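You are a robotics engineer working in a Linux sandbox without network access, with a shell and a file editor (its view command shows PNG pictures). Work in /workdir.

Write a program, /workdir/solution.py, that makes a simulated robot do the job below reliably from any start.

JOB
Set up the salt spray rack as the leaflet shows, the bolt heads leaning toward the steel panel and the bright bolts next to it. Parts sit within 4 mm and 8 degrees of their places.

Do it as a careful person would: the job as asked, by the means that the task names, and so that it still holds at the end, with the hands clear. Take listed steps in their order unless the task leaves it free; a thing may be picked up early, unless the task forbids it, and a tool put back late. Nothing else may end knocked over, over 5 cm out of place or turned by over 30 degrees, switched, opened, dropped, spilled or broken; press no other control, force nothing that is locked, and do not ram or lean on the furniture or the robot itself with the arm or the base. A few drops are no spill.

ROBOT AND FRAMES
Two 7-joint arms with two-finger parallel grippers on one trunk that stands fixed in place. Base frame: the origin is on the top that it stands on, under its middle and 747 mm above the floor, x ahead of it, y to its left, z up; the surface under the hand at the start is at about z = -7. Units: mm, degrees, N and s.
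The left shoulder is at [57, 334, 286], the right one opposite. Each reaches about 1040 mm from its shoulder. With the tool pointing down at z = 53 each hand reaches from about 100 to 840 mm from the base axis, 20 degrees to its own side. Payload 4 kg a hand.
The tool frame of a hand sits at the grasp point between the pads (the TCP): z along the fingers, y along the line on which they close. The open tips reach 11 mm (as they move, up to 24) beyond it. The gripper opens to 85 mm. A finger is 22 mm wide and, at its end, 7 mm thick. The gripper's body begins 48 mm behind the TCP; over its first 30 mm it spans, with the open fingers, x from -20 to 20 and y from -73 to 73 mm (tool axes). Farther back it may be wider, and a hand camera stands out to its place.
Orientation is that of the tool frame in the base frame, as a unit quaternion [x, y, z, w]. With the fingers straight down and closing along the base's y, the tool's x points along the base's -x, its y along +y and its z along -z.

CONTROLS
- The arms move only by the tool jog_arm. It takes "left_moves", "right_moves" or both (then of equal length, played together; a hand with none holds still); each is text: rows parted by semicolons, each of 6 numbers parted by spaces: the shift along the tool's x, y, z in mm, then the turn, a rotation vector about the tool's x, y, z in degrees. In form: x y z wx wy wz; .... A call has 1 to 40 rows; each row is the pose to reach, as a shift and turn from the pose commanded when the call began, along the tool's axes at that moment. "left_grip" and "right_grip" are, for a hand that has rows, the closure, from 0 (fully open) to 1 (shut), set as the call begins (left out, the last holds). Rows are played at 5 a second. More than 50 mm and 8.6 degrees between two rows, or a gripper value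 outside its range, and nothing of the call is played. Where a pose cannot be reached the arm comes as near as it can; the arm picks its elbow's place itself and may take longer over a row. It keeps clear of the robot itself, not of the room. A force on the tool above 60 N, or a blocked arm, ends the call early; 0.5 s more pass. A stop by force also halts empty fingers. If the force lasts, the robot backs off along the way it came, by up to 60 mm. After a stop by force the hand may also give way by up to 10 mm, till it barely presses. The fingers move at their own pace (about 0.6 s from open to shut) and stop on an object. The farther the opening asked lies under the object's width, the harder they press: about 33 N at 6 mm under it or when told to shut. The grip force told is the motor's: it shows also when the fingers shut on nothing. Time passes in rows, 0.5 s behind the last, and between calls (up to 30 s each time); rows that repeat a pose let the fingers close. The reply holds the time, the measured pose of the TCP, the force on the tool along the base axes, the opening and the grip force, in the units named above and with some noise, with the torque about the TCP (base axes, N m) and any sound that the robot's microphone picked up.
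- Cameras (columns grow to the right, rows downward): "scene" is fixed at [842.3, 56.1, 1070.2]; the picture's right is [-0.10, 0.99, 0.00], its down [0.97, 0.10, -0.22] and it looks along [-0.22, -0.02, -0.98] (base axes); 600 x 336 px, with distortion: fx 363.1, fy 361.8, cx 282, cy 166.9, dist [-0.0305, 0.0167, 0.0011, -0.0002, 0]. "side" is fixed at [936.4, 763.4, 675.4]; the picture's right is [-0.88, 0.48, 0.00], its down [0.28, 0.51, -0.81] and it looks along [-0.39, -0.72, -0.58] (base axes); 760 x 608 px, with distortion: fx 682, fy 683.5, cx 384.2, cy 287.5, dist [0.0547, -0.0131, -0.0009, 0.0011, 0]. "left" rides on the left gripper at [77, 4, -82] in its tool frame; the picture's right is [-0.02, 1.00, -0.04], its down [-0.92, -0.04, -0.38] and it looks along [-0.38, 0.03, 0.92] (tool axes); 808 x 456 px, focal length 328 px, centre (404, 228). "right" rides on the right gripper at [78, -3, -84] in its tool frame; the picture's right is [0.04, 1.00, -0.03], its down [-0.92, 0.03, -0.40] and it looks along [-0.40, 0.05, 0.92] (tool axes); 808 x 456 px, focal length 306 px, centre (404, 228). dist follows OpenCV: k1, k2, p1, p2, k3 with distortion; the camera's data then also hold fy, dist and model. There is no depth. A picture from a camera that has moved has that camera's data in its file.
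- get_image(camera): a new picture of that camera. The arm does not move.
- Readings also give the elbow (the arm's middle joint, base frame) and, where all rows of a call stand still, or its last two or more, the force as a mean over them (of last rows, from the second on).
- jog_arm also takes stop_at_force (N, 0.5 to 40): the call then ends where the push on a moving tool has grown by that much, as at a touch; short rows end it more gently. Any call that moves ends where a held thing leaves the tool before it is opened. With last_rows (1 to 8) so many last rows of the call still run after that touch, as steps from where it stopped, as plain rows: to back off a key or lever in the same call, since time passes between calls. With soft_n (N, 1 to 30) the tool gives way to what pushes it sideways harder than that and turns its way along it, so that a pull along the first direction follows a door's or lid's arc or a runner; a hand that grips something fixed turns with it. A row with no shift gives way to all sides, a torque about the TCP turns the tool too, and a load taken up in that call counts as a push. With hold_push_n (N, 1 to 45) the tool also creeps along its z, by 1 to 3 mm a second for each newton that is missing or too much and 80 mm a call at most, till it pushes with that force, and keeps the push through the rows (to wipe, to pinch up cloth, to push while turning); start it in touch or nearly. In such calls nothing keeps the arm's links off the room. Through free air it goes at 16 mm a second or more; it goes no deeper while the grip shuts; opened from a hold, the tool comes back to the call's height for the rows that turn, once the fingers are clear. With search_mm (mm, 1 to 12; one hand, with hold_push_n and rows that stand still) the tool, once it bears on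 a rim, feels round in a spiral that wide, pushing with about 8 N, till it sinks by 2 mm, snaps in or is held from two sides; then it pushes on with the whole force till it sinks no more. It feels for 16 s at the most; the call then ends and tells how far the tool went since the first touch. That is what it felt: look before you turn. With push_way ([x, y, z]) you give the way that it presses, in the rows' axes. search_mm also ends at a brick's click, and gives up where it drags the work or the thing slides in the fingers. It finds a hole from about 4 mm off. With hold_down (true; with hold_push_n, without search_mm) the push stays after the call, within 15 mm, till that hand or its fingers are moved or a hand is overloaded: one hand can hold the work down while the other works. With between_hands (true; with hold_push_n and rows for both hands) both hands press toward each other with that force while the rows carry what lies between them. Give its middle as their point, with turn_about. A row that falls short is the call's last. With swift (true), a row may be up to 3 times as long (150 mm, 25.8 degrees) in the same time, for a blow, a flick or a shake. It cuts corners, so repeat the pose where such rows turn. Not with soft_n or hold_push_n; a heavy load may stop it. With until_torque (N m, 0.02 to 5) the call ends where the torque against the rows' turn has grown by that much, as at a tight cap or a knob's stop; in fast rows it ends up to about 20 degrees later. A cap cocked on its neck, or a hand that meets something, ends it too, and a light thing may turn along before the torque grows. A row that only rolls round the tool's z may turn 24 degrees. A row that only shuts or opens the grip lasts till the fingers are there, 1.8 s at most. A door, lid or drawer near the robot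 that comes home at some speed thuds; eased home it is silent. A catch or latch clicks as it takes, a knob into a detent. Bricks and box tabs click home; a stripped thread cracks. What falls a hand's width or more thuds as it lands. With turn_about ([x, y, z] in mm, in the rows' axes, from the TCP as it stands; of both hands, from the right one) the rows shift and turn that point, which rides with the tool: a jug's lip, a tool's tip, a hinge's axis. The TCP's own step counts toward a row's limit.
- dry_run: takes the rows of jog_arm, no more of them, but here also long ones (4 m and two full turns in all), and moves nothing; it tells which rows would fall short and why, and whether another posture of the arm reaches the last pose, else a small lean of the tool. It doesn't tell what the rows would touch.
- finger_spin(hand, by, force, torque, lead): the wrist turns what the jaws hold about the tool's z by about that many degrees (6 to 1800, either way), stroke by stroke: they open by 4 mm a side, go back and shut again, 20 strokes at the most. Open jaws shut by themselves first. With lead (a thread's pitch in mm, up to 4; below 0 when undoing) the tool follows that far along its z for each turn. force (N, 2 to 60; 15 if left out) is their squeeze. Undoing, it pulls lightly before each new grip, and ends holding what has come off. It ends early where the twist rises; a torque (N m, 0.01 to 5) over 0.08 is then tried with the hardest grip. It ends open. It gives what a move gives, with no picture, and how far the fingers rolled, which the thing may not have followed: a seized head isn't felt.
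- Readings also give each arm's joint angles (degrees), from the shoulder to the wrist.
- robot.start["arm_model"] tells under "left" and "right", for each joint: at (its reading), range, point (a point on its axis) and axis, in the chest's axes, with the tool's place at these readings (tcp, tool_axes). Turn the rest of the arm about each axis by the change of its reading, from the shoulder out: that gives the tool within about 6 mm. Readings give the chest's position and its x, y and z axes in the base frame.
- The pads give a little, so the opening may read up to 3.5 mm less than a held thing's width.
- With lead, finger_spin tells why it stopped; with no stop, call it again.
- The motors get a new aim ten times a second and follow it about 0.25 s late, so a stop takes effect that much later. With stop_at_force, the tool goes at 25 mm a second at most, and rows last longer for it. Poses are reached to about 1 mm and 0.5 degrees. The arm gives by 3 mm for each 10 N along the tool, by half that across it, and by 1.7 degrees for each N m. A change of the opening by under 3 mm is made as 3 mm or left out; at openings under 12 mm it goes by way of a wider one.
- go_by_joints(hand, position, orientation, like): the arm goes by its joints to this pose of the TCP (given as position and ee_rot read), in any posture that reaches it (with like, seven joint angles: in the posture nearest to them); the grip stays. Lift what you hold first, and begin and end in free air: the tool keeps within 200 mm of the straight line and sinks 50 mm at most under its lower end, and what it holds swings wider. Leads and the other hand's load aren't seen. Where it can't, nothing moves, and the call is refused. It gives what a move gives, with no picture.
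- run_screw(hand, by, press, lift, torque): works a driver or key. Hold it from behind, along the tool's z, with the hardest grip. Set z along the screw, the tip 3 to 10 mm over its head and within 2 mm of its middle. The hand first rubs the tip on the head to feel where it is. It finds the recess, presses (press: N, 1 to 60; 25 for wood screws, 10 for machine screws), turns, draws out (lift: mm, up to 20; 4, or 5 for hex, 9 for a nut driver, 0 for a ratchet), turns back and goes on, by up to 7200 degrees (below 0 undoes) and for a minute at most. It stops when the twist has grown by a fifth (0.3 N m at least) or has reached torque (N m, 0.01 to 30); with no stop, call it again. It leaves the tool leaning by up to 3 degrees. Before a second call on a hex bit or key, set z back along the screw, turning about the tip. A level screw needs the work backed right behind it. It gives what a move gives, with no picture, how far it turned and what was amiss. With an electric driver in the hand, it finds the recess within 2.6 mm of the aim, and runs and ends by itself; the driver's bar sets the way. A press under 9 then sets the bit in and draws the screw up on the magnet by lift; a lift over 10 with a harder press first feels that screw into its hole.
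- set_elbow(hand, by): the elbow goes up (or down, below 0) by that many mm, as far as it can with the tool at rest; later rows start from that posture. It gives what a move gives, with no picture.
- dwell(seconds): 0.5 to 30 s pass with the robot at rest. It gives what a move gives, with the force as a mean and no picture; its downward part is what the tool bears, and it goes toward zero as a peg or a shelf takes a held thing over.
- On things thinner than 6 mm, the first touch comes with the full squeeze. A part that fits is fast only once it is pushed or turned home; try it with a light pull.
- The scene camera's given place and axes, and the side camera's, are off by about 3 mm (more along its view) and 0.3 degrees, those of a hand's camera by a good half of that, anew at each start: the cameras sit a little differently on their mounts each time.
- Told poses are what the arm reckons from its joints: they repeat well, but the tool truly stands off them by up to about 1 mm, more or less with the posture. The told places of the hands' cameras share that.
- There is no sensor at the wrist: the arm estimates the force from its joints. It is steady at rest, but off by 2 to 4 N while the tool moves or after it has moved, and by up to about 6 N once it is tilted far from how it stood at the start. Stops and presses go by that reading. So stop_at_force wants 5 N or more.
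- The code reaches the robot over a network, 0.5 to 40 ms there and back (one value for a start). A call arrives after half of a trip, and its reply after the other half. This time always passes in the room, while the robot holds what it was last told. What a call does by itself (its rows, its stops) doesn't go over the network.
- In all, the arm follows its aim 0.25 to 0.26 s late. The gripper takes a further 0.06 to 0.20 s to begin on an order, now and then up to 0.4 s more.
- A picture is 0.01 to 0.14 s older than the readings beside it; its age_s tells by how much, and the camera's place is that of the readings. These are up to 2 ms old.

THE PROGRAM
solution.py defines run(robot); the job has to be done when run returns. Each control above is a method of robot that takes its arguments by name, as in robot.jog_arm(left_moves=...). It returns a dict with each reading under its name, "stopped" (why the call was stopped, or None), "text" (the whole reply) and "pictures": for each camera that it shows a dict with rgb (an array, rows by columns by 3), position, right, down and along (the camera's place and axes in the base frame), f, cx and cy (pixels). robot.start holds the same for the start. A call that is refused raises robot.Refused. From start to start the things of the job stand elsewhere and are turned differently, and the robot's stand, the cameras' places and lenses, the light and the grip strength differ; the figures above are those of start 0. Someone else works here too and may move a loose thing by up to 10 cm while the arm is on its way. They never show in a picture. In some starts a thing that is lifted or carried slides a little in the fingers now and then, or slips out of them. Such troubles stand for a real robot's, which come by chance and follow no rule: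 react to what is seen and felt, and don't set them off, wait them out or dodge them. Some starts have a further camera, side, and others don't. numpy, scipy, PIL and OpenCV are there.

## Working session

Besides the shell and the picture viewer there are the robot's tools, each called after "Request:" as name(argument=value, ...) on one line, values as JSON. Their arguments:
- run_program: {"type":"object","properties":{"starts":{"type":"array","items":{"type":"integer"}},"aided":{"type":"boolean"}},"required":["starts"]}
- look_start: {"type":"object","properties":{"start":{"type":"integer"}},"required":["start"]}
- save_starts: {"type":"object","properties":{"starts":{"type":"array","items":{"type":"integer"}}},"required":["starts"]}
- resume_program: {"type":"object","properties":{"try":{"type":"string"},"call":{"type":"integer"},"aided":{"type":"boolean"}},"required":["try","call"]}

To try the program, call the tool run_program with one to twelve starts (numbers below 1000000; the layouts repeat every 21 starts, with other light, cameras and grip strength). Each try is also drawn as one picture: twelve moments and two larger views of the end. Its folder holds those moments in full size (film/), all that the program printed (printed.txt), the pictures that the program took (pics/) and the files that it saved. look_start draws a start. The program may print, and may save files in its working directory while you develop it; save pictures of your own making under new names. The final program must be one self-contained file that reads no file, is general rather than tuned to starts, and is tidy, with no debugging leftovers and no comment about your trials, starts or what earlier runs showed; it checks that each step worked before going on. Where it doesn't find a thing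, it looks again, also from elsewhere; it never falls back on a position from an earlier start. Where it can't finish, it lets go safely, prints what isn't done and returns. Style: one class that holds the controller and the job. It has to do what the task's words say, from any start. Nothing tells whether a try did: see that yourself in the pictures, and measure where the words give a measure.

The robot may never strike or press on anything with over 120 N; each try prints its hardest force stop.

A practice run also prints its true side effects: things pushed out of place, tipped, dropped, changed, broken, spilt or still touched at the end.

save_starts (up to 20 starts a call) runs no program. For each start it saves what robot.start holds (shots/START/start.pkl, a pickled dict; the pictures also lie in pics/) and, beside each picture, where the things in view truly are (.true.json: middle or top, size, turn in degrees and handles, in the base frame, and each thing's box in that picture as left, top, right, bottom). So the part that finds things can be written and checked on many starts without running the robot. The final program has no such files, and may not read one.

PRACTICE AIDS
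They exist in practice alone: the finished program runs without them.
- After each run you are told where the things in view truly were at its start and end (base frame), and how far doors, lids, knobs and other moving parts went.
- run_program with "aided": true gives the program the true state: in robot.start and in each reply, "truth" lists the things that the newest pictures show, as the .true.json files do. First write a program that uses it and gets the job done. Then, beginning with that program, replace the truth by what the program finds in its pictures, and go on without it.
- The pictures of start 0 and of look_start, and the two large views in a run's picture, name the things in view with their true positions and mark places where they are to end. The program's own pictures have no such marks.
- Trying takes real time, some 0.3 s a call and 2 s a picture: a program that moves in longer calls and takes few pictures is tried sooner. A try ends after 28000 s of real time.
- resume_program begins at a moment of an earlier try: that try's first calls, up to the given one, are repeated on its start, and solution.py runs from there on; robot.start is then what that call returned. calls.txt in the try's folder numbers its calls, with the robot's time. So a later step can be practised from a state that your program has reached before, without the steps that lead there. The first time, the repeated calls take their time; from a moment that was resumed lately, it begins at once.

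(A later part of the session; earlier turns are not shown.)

```bash
cd /workdir && cat src/f_detect.py src/g_arm.py
```

```text
# ---------------------------------------------------------------- finding parts

FAIR_MATCH, SURE_MATCH = 0.38, 0.5


def tint(rgb):
    """Redness, blueness and lightness on a log scale."""
    red, green, blue = np.moveaxis(np.log(rgb + 4), -1, 0)
    return np.stack([red - green, blue - green, green], -1)


def has_colour(view, rgb, colour):
    """How much pixels have a colour, measured against the grey of the base; white and shiny things are just pale."""
    red, blue, light = np.moveaxis(tint(rgb) - view.grey, -1, 0)
    pale = [(0.1 - np.abs(red + 0.02)) / 0.06, (0.15 - np.abs(blue + 0.05)) / 0.08, (light + 0.9) / 0.3]
    tests = {"white": pale, "shiny": pale,
             "dark": [(-0.65 - light) / 0.3, (0.25 - np.abs(red)) / 0.1, (0.3 - np.abs(blue)) / 0.1],
             "orange": [(red - 0.36) / 0.1, (-0.35 - blue) / 0.2],
             "red": [(red - 0.5) / 0.15, (blue + 0.5) / 0.2]}
    return np.clip(np.min(tests[colour], axis=0) + 0.5, 0, 1).astype(np.float32)


def colour_match(kind, pose, views, others):
    """One if enough of a part's unhidden probes show the right colour; a clear tube needs fewest."""
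    enough = 0.2 if kind.name == "tube" else 0.5
    points, votes = apply(pose, [point for _, point in kind.probes]), [0.8 * enough] * 2
    others = others + [(face, pose) for face in kind.mirrors]
    for view in views:
        pixels = project(view, points)
        seen = (sample(view.clear, pixels) > 0) & ~hidden(points, view.pose[:3, 3], others)
        rgb = sample(view.rgb, pixels[seen])
        votes += list(np.max([has_colour(view, rgb, colour) for colour in dict(kind.probes)], axis=0))
    return min(np.mean(votes) / enough, 1)


def unexplained(view, known):
    """A view in which the edges of known bodies don't count; it lists those of them that are plainly seen."""
    points, directions = visible_edges(view, known)
    _, offsets, strength = edge_offsets(view, points, directions, 2)
    strokes = np.stack([project(view, points + reach * directions) for reach in (-3, 3)], axis=1)
    clear = cv2.polylines(view.clear.copy(), list(np.round(strokes * 16).astype(np.int32)), False, 0, 2, shift=4)
    return Record(**{**vars(view), "clear": clear, "plain": points[(strength > 6) & (np.abs(offsets) < 0.8)]})


def colour_evidence(views, kind, base, things):
    """A function that tells how well the views agree that points have a colour which no known body explains."""
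    maps = {}
    for k, view in enumerate(views):
        on_base, on_things = silhouette(view, base, 1), silhouette(view, things, 1)
        for colour in dict(kind.probes):
            seen, weight = has_colour(view, view.rgb, colour), view.clear * (1.0 if view.camera in HANDS else 0.4)
            if colour == "shiny":
                glints = np.hypot(*map(length, view.slopes)) * cv2.erode(view.clear, np.ones((3, 3)))
                busy = cv2.GaussianBlur(np.clip(glints / (view.faint + 4) - 0.5, 0, 1), (0, 0), 1.5) * 1.5
                seen = seen * np.where(on_base | on_things, np.minimum(busy, 1), 1)
            elif colour == "white":
                seen = seen * np.where(on_base, np.clip((tint(view.rgb) - view.grey)[..., 2] / 0.2 - 0.5, 0, 1), 1)
            weight = weight * np.where(on_things, {"white": 0, "shiny": 0.3}.get(colour, 0.5 * seen), 1)
            maps[k, colour] = np.dstack([seen * weight, weight]).astype(np.float32)

    def evidence(colour, points):
        total = sum(sample(maps[k, colour], project(view, points)) for k, view in enumerate(views))
        return (total[..., 0] + 0.1) / (total[..., 1] + 0.5)
    return evidence


def likely_poses(kind, evidence, bench, kit):
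    """Poses, the likeliest first, in which a part could rest on a grid of bench points."""
    pitch, layers = length(bench[1, 0, :2] - bench[0, 0, :2]), {}
    rests = [resting(kind, rest) for rest in kind.rests]
    scores = np.zeros((len(rests), *bench.shape[:2]), np.float32)
    for score, rest in zip(scores, rests):
        for colour, point in kind.probes:
            i, j, k = np.round(apply(rest, point) / (pitch, pitch, 6)).astype(int)
            if (colour, k) not in layers:
                layers[colour, k] = evidence(colour, bench + 6 * k * Z)
            score += np.roll(layers[colour, k], (-i, -j), axis=(0, 1)) / len(kind.probes)
    peaks = []
    for tilt in {round(rest[2, 2], 2) for rest in rests}:
        members = [k for k, rest in enumerate(rests) if round(rest[2, 2], 2) == tilt]
        best = scores[members].max(axis=0)
        best -= 0.6 * cv2.GaussianBlur(best, (0, 0), 30 / pitch)
        for i, j in np.argwhere((best > 0.12) & (best == cv2.dilate(best, np.ones((7, 7))))):
            rest = rests[members[scores[members, i, j].argmax()]]
            peaks.append((best[i, j], placed(kit, bench[i, j]) @ rest))
    return [pose for _, pose in sorted(peaks, key=lambda peak: -peak[0])]


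def best_views(kind, pose, views, others, count=6):
    points = apply(pose, [point for _, point in kind.probes])

    def worth(view):
        seen = (sample(view.clear, project(view, points)) > 0) & ~hidden(points, view.pose[:3, 3], others)
        return seen.mean() * view.focal / length(points.mean(axis=0) - view.pose[:3, 3])
    return sorted(views, key=worth, reverse=True)[:count]


def fit_loose(kind, pose, views, others, shakes=0):
    """Fits a part that lies about at a pose: in its look-alike poses, then from random poses round the best."""
    def fit_from(start, reaches, shake=(0,) * 6):
        pivot = shift(*apply(start, kind.middle))
        found = fit([(kind.shape, start)], pivot, (6, 6, 4, 7, 7, 8), views, others, reaches, shake)
        covered = sum(hidden(view.plain, view.pose[:3, 3], [(kind.shape, found.pose)], -1).sum() for view in views)
        found.quality = found.hits.sum() / (found.counts.sum() + 2 * covered + 25)
        found.quality *= colour_match(kind, found.pose, views, others)
        return found

    def best_of(tries):
        return max(tries, key=lambda each: each.quality)

    views, chance = best_views(kind, pose, views, others), np.random.default_rng(0)
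    best = best_of(fit_from(pose @ alike, (9, 7, 5, 3)) for alike in kind.alike)
    for count in range(shakes):
        shake = chance.normal(size=6) * (7, 7, 4, 10, 10, 12) * chance.uniform(0.3, 1.5)
        best = best_of([best, fit_from(best.pose @ kind.alike[count % len(kind.alike)], (10, 8, 5, 3, 2), shake)])
    return fit_from(best.pose, (4, 3, 2, 2))


def openness(pose, scale, views):
    """How much the top of a tube at a pose shows the bright rim of an open end."""
    ratios = [0.05]
    for view in views:
        rim, inside = (sample(view.rgb, project(view, apply(pose, scale * level(polygon(radius, 48), 99.6))))
                       for radius in (14.3, 11.0))
        ratios.append(np.median(tint(rim)[:, 2] - tint(inside)[:, 2]))
    return ratios[-1]


def apart(kind, a, b):
    """How far, at most, a point of a part lies from itself in another pose."""
    return length(apply(a, kind.shape.corners) - apply(b, kind.shape.corners)).max()


def fit_held(kind, pose, pads, views, others):
    """Fits a part that is pinched between the pads; the farther it has slid, the better it has to match."""
    # A single camera can hardly tell a slide along its line of sight.
    sight = unit(apply(pose, kind.middle) - views[0].pose[:3, 3]) @ pads[:3, :3]
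    locked = np.r_[6 * sight, 0, 0, 0] * (len(views) == 1)

    def fit_from(slide, slack, reaches):
        found = fit([(kind.close_up, pose)], pads, slack, views, others, reaches, slide, locked)
        found.slid = apart(kind, pose, found.pose)
        found.merit = found.match - 0.04 * np.sqrt(found.slid)
        return found

    best = fit_from(np.zeros(6), (0.6, 0.4, 0.6, 0.5, 1, 0.5), (4, 3, 2, 2))
    slides = [(x, 0, z, 0, pitch, 0) for x in (0, -6, 6) for z in (0, -7, 7) for pitch in (0, -11, 11)]
    slides += [sign * size * row for size in (1.5, 3) for row in np.diag(kind.wobble)[3:] for sign in (1, -1)]
    slides += [(0, 0, 0, 0, pitch, 0) for pitch in (-50, -35, 35, 50)]
    for slide in sorted(slides, key=length):
        found = fit_from(slide, kind.wobble, (14, 10, 7, 5, 3, 2, 2))
        if found.merit > best.merit and found.hits.sum() > best.hits.sum() + 3:
            best = found
        if best.match > 0.68:
            break
    return best


# ---------------------------------------------------------------- the arms' reach and paths

UPPER_ARM, FOREARM, WRIST_TO_TCP = 421.0, 314.5, 309.5
ROW_SHIFT, ROW_TURN = 42.0, 8.0
LOOK_BACK, LOOK_CLOSE = 70.0, 30.0


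def shoulder(hand):
    return np.array([57.0, 334.0 * SIDE[hand], 286.0])


def parking(hand):
    return tool_pose([380, 520 * SIDE[hand], 330], np.zeros(3), 100 * SIDE[hand])


def posture(hand, tool):
    """The arm with its elbow up: the span from shoulder to wrist, and the wrist's bend and roll."""
    wrist = tool[:3, 3] - WRIST_TO_TCP * tool[:3, 2]
    span, way = length(wrist - shoulder(hand)), unit(wrist - shoulder(hand))
    along = np.clip((UPPER_ARM ** 2 - FOREARM ** 2 + span ** 2) / (2 * span), 0, UPPER_ARM - 0.1)
    elbow = shoulder(hand) + along * way + np.sqrt(UPPER_ARM ** 2 - along ** 2) * unit(Z - way * way[2])
    x, y, z = unit(wrist - elbow) @ tool[:3, :3]
    return Record(span=span, bend=np.degrees(np.arccos(z)), roll=SIDE[hand] * np.degrees(np.arctan2(-y, x)),
                  elbow=elbow, wrist=wrist)


def joint_loads(hand, tool):
    """How near the elbow, the wrist's bend and its roll are to their ends: zero if far, one if there."""
    arm = posture(hand, tool)
    return np.maximum([max((arm.span - 660) / 68, (360 - arm.span) / 95),
                       max((arm.bend - 96) / 17, (40 - arm.bend) / 22), (abs(arm.roll) - 110) / 48], 0)


def strain(hand, tool):
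    loads = joint_loads(hand, tool)
    return np.sum(loads ** 2) if loads.max() <= 1 else np.inf


def eased(hand, tool, limit=0.85):
    """The pose with its lean changed as little as the arm needs to reach it."""
    outward = (tool[:3, 3] - shoulder(hand)) * (1, 1, 0)
    relief = swing(tool[:3, 2], unit(outward) * np.clip((length(outward) - 480) / 300, -0.4, 1.2) - Z)
    poses = [placed(turn(*share * relief) @ tool, tool[:3, 3]) for share in np.linspace(0, 1, 16)]
    return min(poses, key=lambda pose: max(*joint_loads(hand, pose)[:2], limit))


def line(start, goal, pace=ROW_SHIFT):
    """Poses along a straight move."""
    step = to_step(inverse(start) @ goal)
    count = int(max(length(step[:3]) / pace, length(step[3:]) / ROW_TURN)) + 1
    return [start @ to_pose(step * k / count) for k in range(1, count + 1)]


def lines_through(start, poses, pace=ROW_SHIFT):
    return [pose for a, b in zip([start] + poses, poses) for pose in line(a, b, pace)]


def sweep(hand, start, goal, roll):
    """Poses along a move that swings round the shoulder and turns the wrist, now at roll, the way that it can go."""
    (lean0, yaw0), (lean1, yaw1) = lean_and_yaw(start), lean_and_yaw(goal)
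    ends = [complex(*(pose[:2, 3] - shoulder(hand)[:2])) for pose in (start, goal)]
    bearing = np.angle(ends[1] / ends[0])
    wanted = np.degrees(bearing) - SIDE[hand] * (posture(hand, goal).roll - roll)
    spin = yaw1 - yaw0 + 360 * np.round((wanted - yaw1 + yaw0) / 360)
    rise, stretch = goal[2, 3] - start[2, 3], abs(ends[1]) - abs(ends[0])
    way = length([bearing * max(abs(ends[0]), abs(ends[1])), stretch, rise])
    count = int(max(way / ROW_SHIFT, (abs(spin) + length(lean1 - lean0)) / ROW_TURN)) + 1
    path = []
    for t in np.arange(1, count + 1) / count:
        spot = (abs(ends[0]) + t * stretch) * np.exp(1j * (np.angle(ends[0]) + t * bearing))
        position = np.r_[shoulder(hand)[:2] + (spot.real, spot.imag), start[2, 3] + t * rise]
        path.append(tool_pose(position, lean0 + t * (lean1 - lean0), yaw0 + t * spin))
    return path


def room(hand, tools, width, bodies, limit):
    """The least clearance, up to a limit, that the gripper and the forearm have at any of the poses."""
    shape = gripper(round(width))
    points = np.vstack([apply(tool, shape.skin) for tool in tools])
    gaps = distances(points, bodies, limit + 20) - np.tile(shape.margin, len(tools))
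    arms = [posture(hand, tool) for tool in tools]
    forearm = np.vstack([np.linspace(arm.wrist, arm.elbow, 8) for arm in arms])
    return min(gaps.min(), distances(forearm, bodies, limit + 75).min() - 75, limit)


def effort(hand, tool):
    """The arm's strain at a grasp and on the way there and away."""
    if tool[2, 2] > -0.2 or strain(hand, tool) == np.inf:
        return np.inf
    return max(strain(hand, pose) for pose in (tool, tool @ shift(z=-LOOK_CLOSE), shift(z=35) @ tool))


def finger_room(hand, tool, width, play, bodies):
    """The clearance at a grasp, with the fingers opened by the play and shut, and on the way there and away."""
    gap = room(hand, [tool], width + play, bodies, 8)
    if gap > 0:
        gap = min(gap, room(hand, [tool, shift(z=30) @ tool, shift(z=60) @ tool], width, bodies, 8),
                  room(hand, [tool @ shift(z=-back) for back in (20, 45, LOOK_BACK)], width + play, bodies, 8))
    return gap


def way_out(pose):
    """A standing part leaves its place along its own axis, a lying one straight up."""
    return pose[:3, 2] if pose[2, 2] > 0.9 else Z
```

```bash
cd /workdir && cat src/h_control.py
```

```text
# ---------------------------------------------------------------- the robot at work

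TOUCH = 8.0
SLIDE = 1.8
MAX_SETBACKS, MAX_KNOCKS = 8, 3


class RackBuilder:
    """Drives the arms, keeps a model of the bench up to date and puts the rack together."""

    def __init__(self, robot):
        self.robot = robot
        self.state = dict(robot.start)
        self.aim = {hand: self.reading(hand) for hand in HANDS}
        self.aim_checks = {hand: 1 for hand in HANDS}
        self.true_to_told = {hand: np.eye(4) for hand in HANDS}
        self.fixed_cameras = [name for name in robot.start["pictures"] if name not in HANDS]
        self.brackets, self.mounts, self.greys = {}, {}, {}
        self.kit, self.scale = np.eye(4), USUAL_SCALE
        self.fixtures, self.keep_out = [], []
        self.posts = [(robot_posts(), np.eye(4))]
        self.kinds, self.parts = {}, []
        self.load, self.errand = None, []
        self.last_seen = []
        self.knocks = 0

    # ------------------------------------------------------------ moving

    def reading(self, hand):
        pose = shift(*self.state[hand + "_position"])
        pose[:3, :3] = Rotation.from_quat(self.state[hand + "_ee_rot"]).as_matrix()
        return pose

    def opening(self, hand):
        return float(np.clip(self.state[hand + "_grip_width"], 0, FULL_WIDTH))

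    def tool(self, hand):
        return inverse(self.true_to_told[hand]) @ self.aim[hand]

    def jog(self, hand, goals, **options):
        """One call that moves a hand through poses as the arm tells them; true if it got there."""
        rows = [to_step(inverse(self.aim[hand]) @ goal) for goal in goals]
        options[hand + "_moves"] = "; ".join(" ".join(f"{value:.3f}" for value in row) for row in rows)
        try:
            self.state.update(self.robot.jog_arm(**options))
        except self.robot.Refused:
            return False
        miss = to_step(inverse(goals[-1]) @ self.reading(hand))
        arrived = not self.state["stopped"] and length(miss[:3]) < 5 and length(miss[3:]) < 2.5
        # Rows count from the commanded pose, which the readings give only on average and in free air.
        known = arrived and "hold_push_n" not in options
        self.aim_checks[hand] = min(self.aim_checks[hand] + 1, 6) if known else 1
        share = 0 if known and "stop_at_force" in options else 1 / self.aim_checks[hand]
        self.aim[hand] = goals[-1] @ to_pose(share * miss)
        logmove(self, hand, rows, miss, options)  #dev
        return arrived

    def play(self, hand, path, width=None, **options):
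        if width is not None:
            options[hand + "_grip"] = float(np.clip(1 - width / FULL_WIDTH, 0, 1))
        path = lines_through(self.aim[hand], [self.true_to_told[hand] @ pose for pose in path], ROW_SHIFT + 4)
        return all(self.jog(hand, path[first:first + 20], **options) for first in range(0, len(path), 20))

    def move(self, hand, goal, pace=ROW_SHIFT, **options):
        return self.play(hand, line(self.tool(hand), goal, pace) + [goal], **options)

    def set_opening(self, hand, width):
        self.play(hand, [self.tool(hand)] * 3, width)

    def holds(self, hand):
        return self.load is not None and self.load.hand == hand

    def hand_body(self, hand):
        return gripper(round(self.opening(hand))), self.tool(hand)

    def bodies(self, without=None):
        """Everything known on the bench, as shapes with their poses: first the ground, the base and the holders."""
        held = self.load.part if self.load else None
        parts = [(part.kind.shape, part.pose) for part in self.parts if part is not without and part is not held]
        return self.fixtures + self.posts + self.keep_out + parts

    def route(self, hand, goal, width):
        """Up, across at the lowest height that clears everything, and down."""
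        start, roll, bodies = self.tool(hand), self.state[hand + "_joint angles"][6], self.bodies()
        known = self.parts and not any(map(self.missing, STEPS)) and self.over_mat(start) and self.over_mat(goal)
        if length((goal - start)[:2, 3]) > 80 and (self.knocks or not known):
            bodies.append(blanket(100 + 80 * self.knocks))
        routes = []
        for height in np.arange(min(start[2, 3], goal[2, 3], 400), 460, 15):
            ends = [shift(z=max(height - pose[2, 3], 0)) @ pose for pose in (start, goal)]
            across = [eased(hand, pose) for pose in ends[:1] + sweep(hand, *ends, roll)]
            fine = lines_through(across[0], across, 25)
            gap = room(hand, fine, max(width or 0, self.opening(hand)), bodies, 20)
            if self.holds(hand):
                carried = np.vstack([apply(tool @ self.load.grip, self.load.part.kind.shape.skin) for tool in fine])
                gap = min(gap, distances(carried, bodies, 20).min())
            routes.append((gap, ends, across))
            if gap >= 20:
                break
        _, ends, across = max(routes, key=lambda route: route[0])
        return [eased(hand, pose) for pose in line(start, ends[0], 25) + across[1:] + line(ends[1], goal, 25)] + [goal]

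    def travel(self, hand, goal, width=None):
        """Takes a hand to a pose, once the other is out of the way unless that one holds a part."""
        if not self.holds(OTHER[hand]):
            self.park(OTHER[hand])
        return self.reach(hand, goal, width)

    def reach(self, hand, goal, width=None):
        """Follows a route; an arm that falls short tries again from a better posture."""
        for attempt in range(3):
            if attempt == 2:
                self.unwind(hand)
            elif attempt or not self.load:
                self.raise_elbow(hand)
            if self.play(hand, self.route(hand, goal, width), width):
                return True
            if self.state["stopped"]:
                self.knocks += not self.holds(hand) or self.still_holding()
                return False
        return False

    def repose(self, control, hand, **arguments):
        try:
            self.state.update(control(hand=hand, **arguments))
        except self.robot.Refused:
            return
        log('   REPOSE', hand, arguments.get('by'), to_step(inverse(self.aim[hand]) @ self.reading(hand)), self.state[hand + "_joint angles"], posture(hand, self.reading(hand)).elbow[2] - self.state[hand + "_elbow"][2])  #dev
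        self.aim[hand], self.aim_checks[hand] = self.reading(hand), 1

    def raise_elbow(self, hand):
        """The plans count on the elbow being on top, but it sinks as the wrist rolls."""
        sag = posture(hand, self.reading(hand)).elbow[2] - self.state[hand + "_elbow"][2]
        if sag > 15:
            self.repose(self.robot.set_elbow, hand, by=float(sag))

    def unwind(self, hand):
        """Frees an arm that is caught at its joints' ends by going, high up, back to the posture of the start."""
        if self.move(hand, eased(hand, placed(self.tool(hand), [*self.tool(hand)[:2, 3], 380])), stop_at_force=20) \
                or self.tool(hand)[2, 3] > 320:
            goal = parking(hand)
            self.repose(self.robot.go_by_joints, hand, position=goal[:3, 3].tolist(),
                        orientation=Rotation.from_matrix(goal[:3, :3]).as_quat().tolist(),
                        like=list(self.robot.start[hand + "_joint angles"]))

    def park(self, hand):
        if length((self.tool(hand) - parking(hand))[:3, 3]) > 30:
            self.reach(hand, parking(hand))

    # ------------------------------------------------------------ seeing

    def take_view(self, camera, picture=None):
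        view = make_view(picture or self.robot.get_image(camera=camera)["pictures"][camera])
        if camera not in self.brackets:
            self.brackets[camera] = inverse(self.reading(camera)) @ view.pose if camera in HANDS else np.eye(4)
            self.mounts[camera], self.greys[camera] = self.brackets[camera], tint(np.full(3, 140.0))
        view.camera, view.grey, view.told = camera, self.greys[camera], view.pose @ inverse(self.brackets[camera])
        view.carrier, view.pose = view.told, view.told @ self.mounts[camera]
        hands = [self.hand_body(hand) for hand in HANDS if hand != camera and not self.holds(hand)]
        if camera in HANDS:
            hands.append((gripper(round(self.opening(camera))).fingers, view.carrier))
        view.clear[silhouette(view, hands, 3)] = 0
        view.number = self.robot.count  #dev
        return view

    def look(self, hand):
        """A picture from a hand, with the arm's small error taken out by the kit's own edges."""
        def arm_error():
            return fit(self.fixtures, view.told, [1.2] * 3 + [0.05] * 3, [view], others, (7, 5, 3, 2, 2))

        view = self.take_view(hand)
        others = self.bodies()[len(self.fixtures):] + [self.hand_body(OTHER[hand])]
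        if self.load:
            others.append((self.load.part.kind.shape, self.tool(self.load.hand) @ self.load.grip))
        found = arm_error()
        doubtful = found.counts.sum() > 150 and (found.match < 0.68 or length(found.step[:3]) > SLIDE)
        if self.parts and doubtful and self.follow_kit(view, others, found.match - 0.02):
            found = arm_error()
        self.true_to_told[hand] = found.motion
        view.carrier = inverse(found.motion) @ view.told
        view.pose = view.carrier @ self.mounts[hand]
        logview(self, view, found)  #dev
        return view

    def go_to_see(self, target, earlier=(), hands=HANDS, distance=300, side=Z):
        """Points a hand's camera at a place, from about a side but not as in earlier views; gives that hand."""
        options, bodies = [], self.bodies()
        holder = [self.hand_body(self.load.hand)] if self.load else []
        for tilt, bearing in product((8, 20, 32, 45, 58), range(0, 360, 30)):
            ray = (turn(z=bearing) @ turn(y=tilt))[:3, 2]
            eye = target + distance * ray
            novelty = min([angle(ray, view.pose[:3, 3] - target) for view in earlier], default=90)
            poor = max(38 - novelty, 0) / 10 + (angle(ray, side) / 45) ** 2
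            poor += 3 * hidden([target + 60 * ray], eye, bodies + holder, 5)[0]
            for hand, yaw in product(hands, range(0, 360, 30)):
                tool = turn(z=yaw) @ FINGERS_DOWN
                tool = turn(*swing(tool[:3, :3] @ GAZE, -ray)) @ tool
                tool = placed(tool, eye - tool[:3, :3] @ self.mounts[hand][:3, 3])
                way = to_step(inverse(self.tool(hand)) @ tool)
                options.append((poor + strain(hand, tool) + length(way[:3]) / 1000 + length(way[3:]) / 300, hand, tool))
        for cost, hand, tool in sorted(options, key=lambda option: option[0]):
            if (cost < np.inf and room(hand, [tool], FULL_WIDTH, bodies, 25) >= 25
                    and room(hand, [tool], FULL_WIDTH, holder, 60) >= 60):
                return hand if self.travel(hand, tool, FULL_WIDTH) else None
        return None

    def views_of(self, target, count=2, hands=HANDS, **manner):
        views = []
        for _ in range(count):
            hand = self.go_to_see(target, views, hands, **manner) or self.go_to_see(target, views, **manner)
            views += [self.look(hand)] if hand else []
        return views

    # ------------------------------------------------------------ finding the kit

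    def on_kit(self, pose):
        """A pose on the nominal kit, in the base frame."""
        return self.kit @ placed(pose, pose[:3, 3] * self.scale)

    def spot(self, x, y, z=20.0):
        return self.on_kit(shift(x, y, z))[:3, 3]

    def over_mat(self, pose):
        return floor_level(*(inverse(self.kit) @ pose)[:2, 3] / self.scale) >= 0

    def place_kit(self, kit, scale):
        self.kit, self.scale = kit, scale
        self.fixtures = [(finish(shape, scale), kit) for shape in (ground_shape(), base_shape(), holders_shape())]

    def follow_kit(self, view, others, to_beat):
        """Checks whether the mat has slid, and if so moves all that stands on it along."""
        def best_around(pose):
            starts = [to_step(inverse(self.kit) @ pose @ shift(x, y)) for x, y in product((0, -7, 7), repeat=2)]
            return max((fit(self.fixtures, self.kit, (15, 15, 0.5, 0.05, 0.05, 2), [view], others,
                            (9, 7, 5, 3, 2, 2), start) for start in starts), key=lambda each: each.match)

        found = best_around(self.kit)
        if found.match < 0.45:
            found = best_around(find_mat([view] + [self.take_view(camera) for camera in self.fixed_cameras]))
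        motion = self.kit @ to_pose(found.step * (1, 1, 0, 0, 0, 1)) @ inverse(self.kit)
        log('   kit?', found.step, found.match, to_beat)  #dev
        if found.match < max(to_beat, 0.6) or length((motion @ view.told - view.told)[:3, 3]) < SLIDE:
            return False
        for rider in self.parts + self.errand:
            if self.over_mat(rider.pose):
                rider.pose = motion @ rider.pose
        self.place_kit(motion @ self.kit, self.scale)
        log('  KIT MOVED', found.step)  #dev
        return True

    def calibrate(self, views, reaches):
        """Fits the kit and the cameras to pictures; true if the kit's edges are then where they belong."""
        for hand in HANDS:
            self.mounts[hand] = fit_mount(self.brackets[hand], self.state[hand + "_grip_width"],
                                          [view for view in views if view.camera == hand])
        self.mounts.update({camera: np.eye(4) for camera in self.fixed_cameras})
        for view in views:
            view.carrier, view.pose = view.told, view.told @ self.mounts[view.camera]
        self.place_kit(*adjust(self.kit, self.scale, self.mounts, views, reaches))
        match = fit(self.fixtures, self.kit, [0.1] * 6, views, reaches=[2]).match
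        log('kit', to_step(self.kit), self.scale, match)  #dev
        return match > 0.3

    def balance_colours(self, views):
        base = np.array([self.spot(x, y, BASE_LEVEL) for x in range(-60, 80, 6) for y in range(-140, 141, 6)])
        for camera in {view.camera for view in views}:
            seen = [sample(view.rgb, pixels)[sample(view.clear, pixels) > 0]
                    for view in views if view.camera == camera for pixels in [project(view, base)]]
            if sum(map(len, seen)):
                self.greys[camera][:] = np.median(tint(np.vstack(seen)), axis=0)

    def find_kit(self):
        """Finds the kit and gives pictures of the whole bench, or none if the kit isn't seen."""
        views = [self.take_view(camera, picture) for camera, picture in self.robot.start["pictures"].items()]
        for ahead in (450, 300, 600):
            self.kit, self.scale = find_mat(views), USUAL_SCALE
            if self.calibrate(views, (14, 12, 10, 8, 6, 4, 3, 2)):
                self.keep_out = [(finish(leaflet_space()), self.kit)]
                for hand, (x, y, count) in product(HANDS, ((60, 70, 1), (170, 300, 2), (-30, 370, 2))):
                    views += self.views_of(self.spot(x, y * SIDE[hand]), count, [hand])
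                if self.calibrate(views, (8, 6, 4, 3, 2, 2)):
                    self.balance_colours(views)
                    return views
            self.keep_out = [blanket(270)]
            for hand in HANDS:
                views += self.views_of(np.array([ahead, 200 * SIDE[hand], 0]), 1, [hand], distance=450)
        return []

    # ------------------------------------------------------------ finding the parts

    def bench(self):
        """A grid of points on whatever a part could lie on."""
        x, y = np.meshgrid(np.arange(-400, 340, 4), np.arange(-660, 660, 4), indexing="ij")
        return apply(self.kit, np.dstack([x, y, floor_level(x, y)]) * self.scale)

    def is_real(self, kind, found):
        """Whether a fit is good enough, and lies inside nothing but a holder or a seat."""
        core = apply(found.pose, [point for _, point in kind.probes])
        places = self.places_for(kind)
        held = any(length((found.pose - place)[:3, 3]) < 8 and angle(found.pose[:3, 2], place[:3, 2]) < 9
                   for place in places)
        return found.quality > FAIR_MATCH and (held or np.mean(distances(core, self.bodies(), 9) < -1) < 0.15)

    def places_for(self, kind):
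        seats = [self.seat_pose(*seat) for seat in self.open_seats() if seat[0] == kind.name]
        return seats + [self.kit @ home for home in kind.homes]

    def detect(self, kind, count, views, shakes):
        """Fits of up to so many parts of a kind, besides those already known."""
        known, found = self.bodies(), []
        views = [unexplained(view, known) for view in views]
        core = np.array([point for _, point in kind.probes])

        def starts():
            yield from [(place, 0) for place in self.places_for(kind)]
            poses = likely_poses(kind, colour_evidence(views, kind, known[1:2], known[2:]), self.bench(), self.kit)
            if kind.name == "leaflet":
                poses = [pose for pose in poses if length(pose[:3, 3] - self.spot(-250, 0)) < 220]
            yield from [(pose, 0) for pose in poses[:7 + 3 * count]]
            yield from [(each.pose, shakes) for each in sorted(tried, key=lambda each: -each.quality)[:count + 2]]

        tried = []
        for start, effort in starts():
            result = fit_loose(kind, start, views, known, effort)
            tried.append(result)
            if result.quality > 0.28: log('   cand', kind.name, apply(inverse(self.kit) @ result.pose, kind.middle).round(), 'tilt', round(angle(result.pose[:3, 2], Z)), result.match, result.counts.sum(), effort, result.quality, self.is_real(kind, result))  #dev
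            rivals = [np.mean(distances(apply(result.pose, core), [(kind.shape, each.pose)], 9) < 3) > 0.2
                      for each in found]
            to_beat = max([each.quality for each, rival in zip(found, rivals) if rival], default=0)
            if result.quality > to_beat and self.is_real(kind, result):
                found = [each for each, rival in zip(found, rivals) if not rival] + [result]
            if sum(each.quality > SURE_MATCH for each in found) >= count:
                break
        return [each.pose for each in sorted(found, key=lambda each: -each.quality)[:count]]

    def missing(self, name):
        return len(STEPS.get(name, [0])) - sum(part.kind.name == name for part in self.parts)

    def find_parts(self, views):
        for name, kind in self.kinds.items():
            if self.missing(name):
                for pose in self.detect(kind, self.missing(name), views, 24):
                    self.parts.append(Record(kind=kind, pose=pose, seat=None, failures=[], mouth_known=False))
                    self.claim_seat(self.parts[-1])
        log('  missing', {name: self.missing(name) for name in self.kinds if self.missing(name)})  #dev

    def settled(self, kind, pose):
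        """The pose put exactly on the floor or in the holder where it nearly rests, if it does."""
        local = inverse(self.kit) @ pose
        up = max((twin[:3, :3] @ rest[2, :3] for rest in kind.rests for twin in kind.twins), key=local[2, :3].dot)
        tilt, pivot = swing(local[:3, :3] @ up, Z), apply(local, kind.top if up[2] > 0.99 else kind.middle)
        local = shift(*pivot) @ turn(*tilt) @ shift(*-pivot) @ local
        floors = [home[2, 3] for home in kind.homes if length((home - local)[:2, 3]) < 5 and up[2] > 0.99]
        floors.append(floor_level(*pivot[:2] / self.scale) * self.scale)
        rise = floors[0] - apply(local, kind.shape.corners)[:, 2].min()
        if length(tilt) < (10 if up[2] > 0.99 else 2.5) and abs(rise) < 3.5:
            return self.kit @ shift(z=rise) @ local
        return None

    def follow(self, part, views, by_colour=True):
        """Refines a part's pose from close views; false if it isn't where it was."""
        kind, others = part.kind, self.bodies(without=part)
        pose, slack = self.settled(kind, part.pose), (2, 2, 0.2, 0.15, 0.15, 6)
        if pose is None:
            pose, slack = part.pose, (2, 2, 1, 2, 2, 6)
        found = fit([(kind.close_up, pose)], shift(*apply(pose, kind.middle)), slack, views, others, (7, 5, 3, 2, 2))
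        colour = colour_match(kind, found.pose, views, others) if by_colour else 1
        log('   follow', kind.name, found.step, found.match, found.hits, found.counts, colour, 'settled' * (slack[2] < 1))  #dev
        if found.hits[-1] * colour < FAIR_MATCH * found.counts[-1] or found.match * colour < FAIR_MATCH:
            return False
        part.pose = found.pose
        return True

    def lose(self, part):
        """Forgets where a part is, and notes where to look for it."""
        log('  LOST', part.kind.name, apply(inverse(self.kit) @ part.pose, part.kind.middle).round(), part.seat, self.robot.count)  #dev
        self.parts = [each for each in self.parts if each is not part]
        self.last_seen.append(apply(part.pose, part.kind.middle) * (1, 1, 0) + 40 * Z)

    def review(self, views):
        """Gives up every part that the views show clearly not to be where it was."""
        for part in [part for part in self.parts if part.kind.name in STEPS]:
            kind, others = part.kind, self.bodies(without=part)
            middle = apply(part.pose, kind.middle)
            near = [view for view in views if length(view.pose[:3, 3] - middle) < 400]
            if near:
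                found = fit([(kind.shape, part.pose)], shift(*middle), (2, 2, 1, 2, 2, 6), near, others, (4, 3, 2))
                if found.counts.sum() > 40 and found.match < 0.5: log('   review', kind.name, part.seat, found.match, found.counts)  #dev
                if found.counts.sum() > 40 and found.match < 0.27:
                    self.lose(part)

    def search(self, spots, name=None):
        """Looks at places, one after the other, till the parts of a kind (or all) are found."""
        views = []
        for spot in spots:
            fresh = self.views_of(spot)
            self.review(fresh)
            views = views[-6:] + fresh
            if fresh:
                self.find_parts(views + [self.take_view(camera) for camera in self.fixed_cameras])
            if not any(self.missing(each) for each in ([name] if name else STEPS)):
                break
        self.last_seen = []

    def search_bench(self, name):
        places = ((-20, 40), (190, 100), (60, 260), (190, 420), (-20, 520), (-150, 330))
        self.search([self.spot(x, y * SIDE[hand]) for hand in HANDS for x, y in places], name)

    def find_mouth(self, tube):
        """Looks into both ends of a lying tube and turns its pose so that the open one is its top."""
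        ends = [tube.pose, tube.pose @ shift(*tube.kind.top) @ turn(y=180)]
        views = [self.views_of(apply(end, tube.kind.top), 1, distance=190, side=end[:3, 2] + 0.6 * Z) for end in ends]
        if any(views) and self.follow(tube, sum(views, [])):
            ends = [tube.pose, tube.pose @ shift(*tube.kind.top) @ turn(y=180)]
            scores = [openness(end, self.scale, seen) for end, seen in zip(ends, views)]
            log('   mouth', scores)  #dev
            tube.pose, tube.mouth_known = ends[int(np.argmax(scores))], True
        else:
            self.lose(tube)
```

```bash
cd /workdir && cat src/i_handle.py src/z_dev.py
```

```text
    # ------------------------------------------------------------ choosing a grasp

    def best_way(self, hand, grasp, poses, bodies, drop):
        """The easiest of some equivalent poses of a part for a grasp, and how far short of it the hand must stay."""
        best = None
        for cost, pose in sorted(((effort(hand, pose @ grasp.tool), pose) for pose in poses), key=lambda way: way[0]):
            if cost >= (best.cost if best else np.inf):
                break
            for play in grasp.plays:
                short, gap = 0.0, finger_room(hand, pose @ grasp.tool, grasp.width, play, bodies)
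                while gap < 1.2 and short + 1.5 - gap <= drop:
                    short += 1.5 - gap
                    tool = shift(*short * way_out(pose)) @ pose @ grasp.tool
                    gap = finger_room(hand, tool, grasp.width, play, bodies)
                total = cost + (1 - gap / 8) ** 2 + short / 20 + (grasp.plays[0] - play) / 6
                if gap > 0.3 and (not best or total < best.cost):
                    best = Record(cost=total, hand=hand, grasp=grasp, pose=pose, short=short, play=play)
                if not -4 < gap < 1.2:
                    break
        return best

    def ways(self, part, pose, like=None, drop=0.0):
        """How the hands can hold a part at a pose: any grasp that works, or one answer for each of some ways."""
        bodies, poses = self.bodies(without=part), [pose @ twin for twin in part.kind.twins]
        if like is not None:
            return [self.best_way(way.hand, way.grasp, poses, bodies, drop) for way in like]
        ways = [self.best_way(hand, grasp, poses, bodies, drop) for grasp in part.kind.grasps for hand in HANDS]
        return [way for way in ways if way]

    def pair(self, part, takes, puts):
        """The plan with the least strain and the most room, and not one that has failed."""
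        plans = [Record(take=take, put=put, cost=take.grasp.cost + take.cost + put.cost
                        + 1.5 * sum(hand == take.hand and grasp is take.grasp for hand, grasp in part.failures))
                 for take, put in zip(takes, puts) if take and put]
        return min(plans, key=lambda plan: plan.cost, default=None)

    def spare_poses(self, part):
        """Free holders, and poses on free places of the mat, in which a part could be set down."""
        kind, things = part.kind, self.bodies(without=part)[1:]
        grid = np.array([self.spot(x, y, 0) for x in range(-40, 190, 10) for y in range(-370, 371, 10)])
        free, spots = distances(grid + 6 * Z, things, 60), []
        for spot in grid[np.argsort(-free)]:
            if len(spots) < 10 and all(length(spot - other) > 110 for other in spots):
                spots.append(spot)
        laid = [placed(self.kit, spot) @ resting(kind, lay) for lay in kind.lays for spot in spots]
        return [pose for poses, bodies in (([self.kit @ home for home in kind.homes], things[2:]), (laid, things))
                for pose in poses if distances(apply(pose, kind.shape.skin), bodies, 8).min() >= 8]

    def plan_stopover(self, part, takes, goal=None):
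        """A plan that sets a part down elsewhere, if possible so that it can go on from there to a goal."""
        puts, best = self.ways(part, goal, drop=part.kind.drop) if goal is not None else [], None
        for pose in self.spare_poses(part):
            plan = self.pair(part, takes, self.ways(part, pose, takes, 1))
            if plan and (not best or plan.cost < best.cost):
                onward = self.pair(part, self.ways(part, pose, puts), puts)
                plan.cost += onward.cost if onward else 20 + 20 * (length((pose - part.pose)[:2, 3]) < 150)
                best = plan if not best or plan.cost < best.cost else best
        return best

    def choose(self, parts, goal):
        """A part and a plan: straight to the goal, else by way of another place, else clearing the way first."""
        parts = sorted(parts, key=lambda part: length((part.pose - goal)[:2, 3]) + 200 * len(part.failures))
        options = []
        for part in parts:
            takes = self.ways(part, part.pose)
            plan = self.pair(part, takes, self.ways(part, goal, takes, part.kind.drop))
            if plan:
                return part, plan
            options.append((part, takes, goal))
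        for other in self.parts:
            if not other.seat and 0 < length((other.pose - parts[0].pose)[:2, 3]) < 170:
                options.append((other, self.ways(other, other.pose), None))
        for part, takes, target in options:
            plan = takes and self.plan_stopover(part, takes, target)
            if plan:
                log('  STOPOVER', part.kind.name, to_step(inverse(self.kit) @ plan.put.pose).round(), target is None)  #dev
                return part, plan
        return None, None

    # ------------------------------------------------------------ taking and setting down

    def approach(self, part, way):
        """Looks at a part from two sides on the way in and puts the open fingers round it."""
        hand, grasp, views = way.hand, way.grasp, []
        width, above = grasp.width + way.play, eased(hand, part.pose @ grasp.tool @ shift(z=-LOOK_BACK))
        besides = [pose for pose in (above @ shift(y=50), above @ shift(y=-50))
                   if strain(hand, pose) < np.inf and room(hand, [pose], width, self.bodies(), 15) >= 15]
        if not self.travel(hand, max(besides, key=lambda pose: pose[2, 3], default=above), width):
            return False
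        for backs in ((LOOK_BACK, LOOK_CLOSE, LOOK_CLOSE), (LOOK_CLOSE - 5,)):
            views.append(self.look(hand))
            if not self.follow(part, views):
                self.lose(part)
                return False
            if not self.play(hand, [eased(hand, part.pose @ grasp.tool @ shift(z=-back), 1) for back in backs]):
                return False
        return self.move(hand, part.pose @ grasp.tool, 5, stop_at_force=TOUCH + 2)

    def unwedged(self, part):
        """The part's pose, but in line with the slot if it leans in one: there it would jam when pulled."""
        home = self.kit @ part.kind.homes[0] if part.kind.name == "panel" else part.pose
        local = inverse(home) @ part.pose
        if length(local[:3, 3]) > 6 or angle(local[:3, 2], Z) > 8:
            return part.pose
        return home @ shift(0, *local[1:3, 3]) @ turn(z=180 * (local[0, 0] < 0))

    def pick(self, part, way):
        """Grips a part and draws it out of wherever it stands."""
        hand, grasp = way.hand, way.grasp
        part.pose = way.pose
        if not self.approach(part, way):
            self.move(hand, self.tool(hand) @ shift(z=-LOOK_CLOSE), 12)
            return False
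        off = to_step(inverse(self.reading(hand)) @ self.true_to_told[hand] @ part.pose @ grasp.tool)
        self.set_opening(hand, grasp.width - 10)
        grip = to_pose(off * (1, 0, 1, 0, 1, 0)) @ inverse(grasp.tool)
        self.load = Record(hand=hand, part=part, grip=grip, width=self.opening(hand), eyes=[hand], unseen=0)
        log('   gripped', grasp.width, self.opening(hand))  #dev
        if abs(self.load.width - grasp.width) > 5:
            self.release(way)
            self.lose(part)
            return False
        free = self.unwedged(part) @ inverse(part.pose) @ self.tool(hand)
        out = way_out(free @ grip)
        self.play(hand, [shift(*rise * out) @ free for rise in (0, 0.5, 2, 5, 9, 14, 20, 28, 28)])
        return self.still_holding()

    def release(self, way):
        self.set_opening(way.hand, way.grasp.width + way.play)
        self.load = None
        self.play(way.hand, [eased(way.hand, self.tool(way.hand) @ shift(z=-back), 1) for back in (8, 18, 30, 45, 60, 60)])

    def held_pose(self):
        return inverse(self.true_to_told[self.load.hand]) @ self.reading(self.load.hand) @ self.load.grip

    def still_holding(self):
        """Whether the fingers still feel the part; one that has slipped out counts as lost."""
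        load = self.load
        if load and self.opening(load.hand) < max(load.width - 6.5, 0.8):
            load.part.pose = self.held_pose()
            self.lose(load.part)
            self.load = None
        return self.load is not None

    def check_grip(self):
        """Measures how the part sits in the fingers and gives how far it has slid.

        If it isn't seen, that is infinity at first; after that the last known grip and touch have to do.
        """
        load, kind = self.load, self.load.part.kind
        views = [self.look(hand) for hand in load.eyes]
        tool, pads = views[0].carrier, shift(z=fingertip(load.width) - 8)
        others = self.bodies() + [(gripper(round(load.width)).fingers, tool)]
        found = fit_held(kind, tool @ load.grip, tool @ pads, views, others)
        log('   grip', found.step, found.match, found.counts, 'SLID' * bool(found.slid > SLIDE))  #dev
        if found.match < FAIR_MATCH:
            load.unseen += 1
            return np.inf if load.unseen < 3 else 0
        # A small difference is more likely the picture's error than the fingers'.
        load.grip = pads @ to_pose(found.step * (1 if found.slid > SLIDE else 0.3 * len(views))) @ inverse(pads) @ load.grip
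        return found.slid

    def call_watcher(self):
        """Brings the free hand's camera to see the held part from another side; true if it has just come."""
        load = self.load
        if len(load.eyes) > 1:
            return False
        face = self.tool(load.hand)[:3, 1]
        side = face * np.sign(face[2]) + 0.3 * Z if load.part.kind.name == "panel" else Z - SIDE[load.hand] * Y
        if self.go_to_see(self.held_pose()[:3, 3], hands=[OTHER[load.hand]], side=side):
            load.eyes.append(OTHER[load.hand])
        return len(load.eyes) > 1

    def as_held(self, way):
        """A way with the grasp as the part now sits in the fingers."""
        return Record(**{**vars(way), "grasp": Record(**{**vars(way.grasp), "tool": inverse(self.load.grip)})})

    def adapt(self, way):
        """Fits a way to a part that has slid in the fingers; false if the hand would no longer have room."""
        kind, grasp = self.load.part.kind, self.as_held(way).grasp
        for twins in (UPRIGHT, kind.twins):
            better = self.best_way(way.hand, grasp, [way.pose @ twin for twin in twins], self.bodies(), kind.drop)
            if better:
                vars(way).update(vars(better))
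                return True
        log('   NO WAY after slide')  #dev
        return False

    def over(self, way, height):
        return eased(way.hand, shift(*height * way_out(way.pose)) @ way.pose @ inverse(self.load.grip), 1.05)

    def line_up(self, way, entry, watched):
        """Brings the held part just over a place and makes sure how it sits in the fingers."""
        gap = 25
        for _ in range(6):
            step = to_step(inverse(self.tool(way.hand)) @ self.over(way, entry + gap))
            if length(step[:3]) > 35 or length(step[3:]) > 12:
                gap, self.load.eyes = 25, [way.hand]
                there = self.travel(way.hand, self.over(way, entry + gap))
            else:
                there = self.move(way.hand, self.over(way, entry + gap), 15, stop_at_force=TOUCH + 4)
            if not (self.still_holding() and there):
                return False
            slid = 0 if watched else self.check_grip()
            if (watched or slid > SLIDE) and (self.call_watcher() or watched):
                slid += self.check_grip()
            if slid > SLIDE and not self.adapt(way):
                return False
            if slid <= SLIDE and gap < 25:
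                return True
            gap = 25 if slid > 8 else 7
        return False

    def lower(self, way, entry):
        """Carries the held part over a place and lowers it in by sight and touch; true once it is there."""
        hand, kind = way.hand, self.load.part.kind

        def height():
            return (self.held_pose() - way.pose)[:3, 3] @ way_out(way.pose)

        def is_down():
            return height() < max(way.short + 2.5, min(kind.drop, entry / 2))

        for attempt in range(4):
            if not (self.still_holding() and self.line_up(way, entry, attempt or kind.name == "panel")):
                return False
            self.move(hand, self.over(way, entry + 5))
            self.move(hand, self.over(way, way.short), max((entry + 5 - way.short) / 18, 2), stop_at_force=TOUCH)
            log('   down', height(), 'entry', entry, 'short', way.short)  #dev
            if self.still_holding() and attempt and not is_down() and height() < entry + 3:
                push = (-way_out(way.pose) @ self.tool(hand)[:3, :3]).tolist()
                self.play(hand, [self.tool(hand)] * 2, hold_push_n=10, search_mm=2 + attempt, push_way=push)
                log('   SEARCHED', height())  #dev
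            if self.still_holding() and is_down():
                self.check_grip()
                off = (self.held_pose() - way.pose)[:3, 3] - height() * way_out(way.pose)
                log('   placed', height(), length(off))  #dev
                if is_down() and length(off) < 6:
                    return True
            if self.still_holding():
                self.move(hand, shift(*max(entry + 10 - height(), 10) * way_out(way.pose)) @ self.tool(hand), 6)
        return False

    def set_down_anywhere(self, take):
        """Puts the held part on a spare place, or at worst straight down where it came from; gives the way taken."""
        part = self.load.part
        plan = self.plan_stopover(part, [self.as_held(take)])
        if plan:
            self.errand.append(plan.put)
            if self.lower(plan.put, 20):
                return plan.put
        if self.still_holding():
            self.travel(take.hand, shift(z=60) @ take.pose @ take.grasp.tool)
        if self.still_holding():
            lowest = apply(self.held_pose(), part.kind.shape.corners)[:, 2].min()
            self.move(take.hand, shift(z=self.kit[2, 3] - lowest) @ self.tool(take.hand), 5, stop_at_force=TOUCH)
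        return take

    def transfer(self, part, plan):
        """Moves a part as planned and looks where it has come to rest."""
        part.failures.append((plan.take.hand, plan.take.grasp))
        self.errand, way = [plan.take, plan.put], plan.put
        if not self.pick(part, plan.take):
            return
        entry = part.kind.entry if self.seat_at(part.kind, way.pose) else 20
        if not self.lower(way, entry) and self.still_holding():
            way = self.set_down_anywhere(plan.take)
        if self.still_holding():
            there = length((self.held_pose() - way.pose)[:3, 3]) < part.kind.drop + 6
            part.pose = way.pose if there else self.held_pose()
            self.release(way)
            seen = self.follow(part, [self.look(way.hand)], by_colour=False)
            if not seen or (self.seat_at(part.kind, way.pose) and not self.claim_seat(part)):
                self.lose(part)

    # ------------------------------------------------------------ the job

    def seated(self):
        return {part.seat: part for part in self.parts if part.seat}

    def undone(self):
        return [(name, place) for name in STEPS for place in STEPS[name] if (name, place) not in self.seated()]

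    def open_seats(self):
        """The empty seats of the leaflet's first unfinished step."""
        undone = self.undone()
        return [seat for seat in undone if seat[0] == undone[0][0]]

    def seat_pose(self, name, place):
        """Where a part belongs; place counts along the kit's y, for bars along its x."""
        if name.endswith("bolt"):
            bar = self.seated()["bar", 1 if name == "bright bolt" else -1]
            return bar.pose @ turn(y=SLOPE) @ shift(0, 48 * place * self.scale, -38 * self.scale) @ turn(z=90)
        if name == "funnel":
            tube = self.seated()["tube", place]
            return placed(self.kit, apply(tube.pose, 84.2 * self.scale * Z))
        return self.on_kit({"plate": shift(0, 85 * place, 4), "bar": shift(30 * place, 0, 82.8),
                            "panel": PANEL_CLIP @ shift(z=8.5), "tube": shift(0, 127 * place, 4)}[name])

    def seat_at(self, kind, pose):
        """The open seat that a part at a pose fills, if any."""
        for seat, twin in product(self.open_seats(), kind.twins):
            if seat[0] == kind.name:
                error = inverse(self.seat_pose(*seat)) @ pose @ twin
                if (length(apply(error, kind.top) - kind.top) < 4 and angle(error[:3, 2], Z) < 7.5
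                        and angle(error[:3, 0], X) < 32):
                    return seat
        return None

    def claim_seat(self, part):
        """Notes that a part is seated, if it is; the seat then leaves it only a little play."""
        seat = self.seat_at(part.kind, part.pose)
        if seat:
            exact = self.seat_pose(*seat)
            log('  SEATED', seat, apply(inverse(exact) @ part.pose, part.kind.top) - part.kind.top, round(angle(exact[:3, 2], part.pose[:3, 2]), 1), self.robot.count)  #dev
            part.seat, part.pose = seat, exact @ shift(*0.7 * np.clip((inverse(exact) @ part.pose)[:2, 3], -1, 1))
        return seat

    def advance(self):
        """Does the next thing toward the first empty seat."""
        name, place = self.open_seats()[0]
        loose = [part for part in self.parts if part.kind.name == name and not part.seat]
        for part in loose:
            if name == "tube" and not part.mouth_known and abs(part.pose[2, 2]) < 0.7:
                return self.find_mouth(part)
        part, plan = self.choose(loose, self.seat_pose(name, place)) if loose else (None, None)
        log('==', name, place, self.robot.count, plan and (plan.take.hand, 'costs', np.round([plan.take.grasp.cost, plan.take.cost, plan.put.cost], 2), 'short', round(plan.put.short), 'lean', [round(angle((w.pose @ w.grasp.tool)[:3, 2], -Z)) for w in (plan.take, plan.put)]))  #dev
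        if plan:
            self.transfer(part, plan)
        elif self.missing(name):
            self.search_bench(name)
        else:
            self.lose(loose[0])

    def work(self):
        """Fills the seats in the leaflet's order till all are filled or one keeps failing."""
        setbacks = {}
        while self.undone() and setbacks.get(self.undone()[0], 0) < MAX_SETBACKS and self.knocks < MAX_KNOCKS:
            checkpoint(self)  #dev
            setbacks[self.undone()[0]] = setbacks.get(self.undone()[0], 0) + 1
            self.advance()
            if self.last_seen:
                self.search(self.last_seen * 2)
            if not self.undone():
                self.search([self.spot(20, 0, 90)])

    def build(self):
        views = self.find_kit()
        if views:
            self.kinds, keep_out, self.keep_out = part_kinds(self.scale), self.keep_out, []
            self.find_parts(views)
            if self.missing("leaflet"):
                self.keep_out = keep_out
            self.work()
        for hand in HANDS:
            self.park(hand)
        if self.undone():
            print("Not in the rack:", ", ".join(name for name, _ in self.undone()))


def run(robot):
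    RackBuilder(robot).build()


import pickle, time, traceback
np.set_printoptions(suppress=True, precision=2, linewidth=220)
_out = open('dev.txt', 'w') if not globals().get('REPLAY') else None
def log(*a):
    print(*[round(float(x), 3) if isinstance(x, (float, np.floating)) else x for x in a], file=_out, flush=True)
def logmove(s, hand, rows, miss, options):
    st = s.state; arm = posture(hand, s.reading(hand))
    way = unit(arm.wrist - shoulder(hand)); up = unit(Z - way * way[2]); e = np.array(st[hand + '_elbow']) - shoulder(hand)
    sw = SIDE[hand] * np.degrees(np.arctan2(e @ np.cross(up, way), e @ up))
    q = st[hand + '_joint angles']
    log('      #%d %s n%d' % (s.robot.count, hand[0], len(rows)), 'd', rows[-1][:3].round(1), 'miss', miss.round(1), 'F', st[hand + '_ft_force'], 'w', st[hand + '_grip_width'],
        'j6 %d/%d j7 %d/%d sw %d sp %d' % (q[5], arm.bend, q[6], arm.roll, sw, arm.span), {k: v for k, v in options.items() if 'moves' not in k and 'grip' not in k and k != 'push_way'} or '',
        'STOP ' + str(st['stopped']) if st['stopped'] else '', 'SHORT' if not st['stopped'] and (length(miss[:3]) > 4 or length(miss[3:]) > 2) else '', s.robot.extra or '')
_views = []
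def logview(s, view, found):
    log('      look', view.camera[0], view.number, found.step[:3].round(1), found.hits, found.counts)
    _views.append(dict(number=view.number, camera=view.camera, pose=view.pose, carrier=view.carrier, clear=cv2.imencode('.png', view.clear)[1], grey=view.grey, kit=s.kit, scale=s.scale,
        parts=[(p.kind.name, p.pose, p.seat) for p in s.parts if not (s.load and s.load.part is p)], load=s.load and (s.load.part.kind.name, s.held_pose())))
def checkpoint(s):
    if not globals().get('REPLAY'): pickle.dump({k: v for k, v in vars(s).items() if k not in ('robot', 'state')}, open('state%d.pkl' % s.robot.count, 'wb'))
class Tape:
    def __init__(s, robot):
        s.r = robot; s.start = robot.start; s.Refused = robot.Refused; s.count = 0; s.extra = None; s.tape = [('start', {}, s.strip(robot.start))]; s.spent = 0
    def strip(s, o):
        o = dict(o); o['pictures'] = {c: {k: v for k, v in p.items() if k != 'rgb'} for c, p in o.get('pictures', {}).items()}; return o
    def __getattr__(s, name):
        def call(**k):
            t = time.time(); s.count += 1
            try: o = getattr(s.r, name)(**k)
            except s.Refused as e:
                log('REFUSED', name, e); s.tape.append((name, k, None)); raise
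            s.spent += time.time() - t
            s.extra = {a: b for a, b in o.items() if a not in s.start and 'allow' not in a}
            s.tape.append((name, k, s.strip(o))); return o
        return call
def run(robot):
    tape = Tape(robot); t = time.time()
    try: main(tape)
    except Exception:
        log(traceback.format_exc()); print(traceback.format_exc()[-600:])
    finally:
        log('calls', tape.count, 'real', time.time() - t, 'in robot', tape.spent)
        pickle.dump(tape.tape, open('tape.pkl', 'wb')); pickle.dump(_views, open('views.pkl', 'wb'))
```

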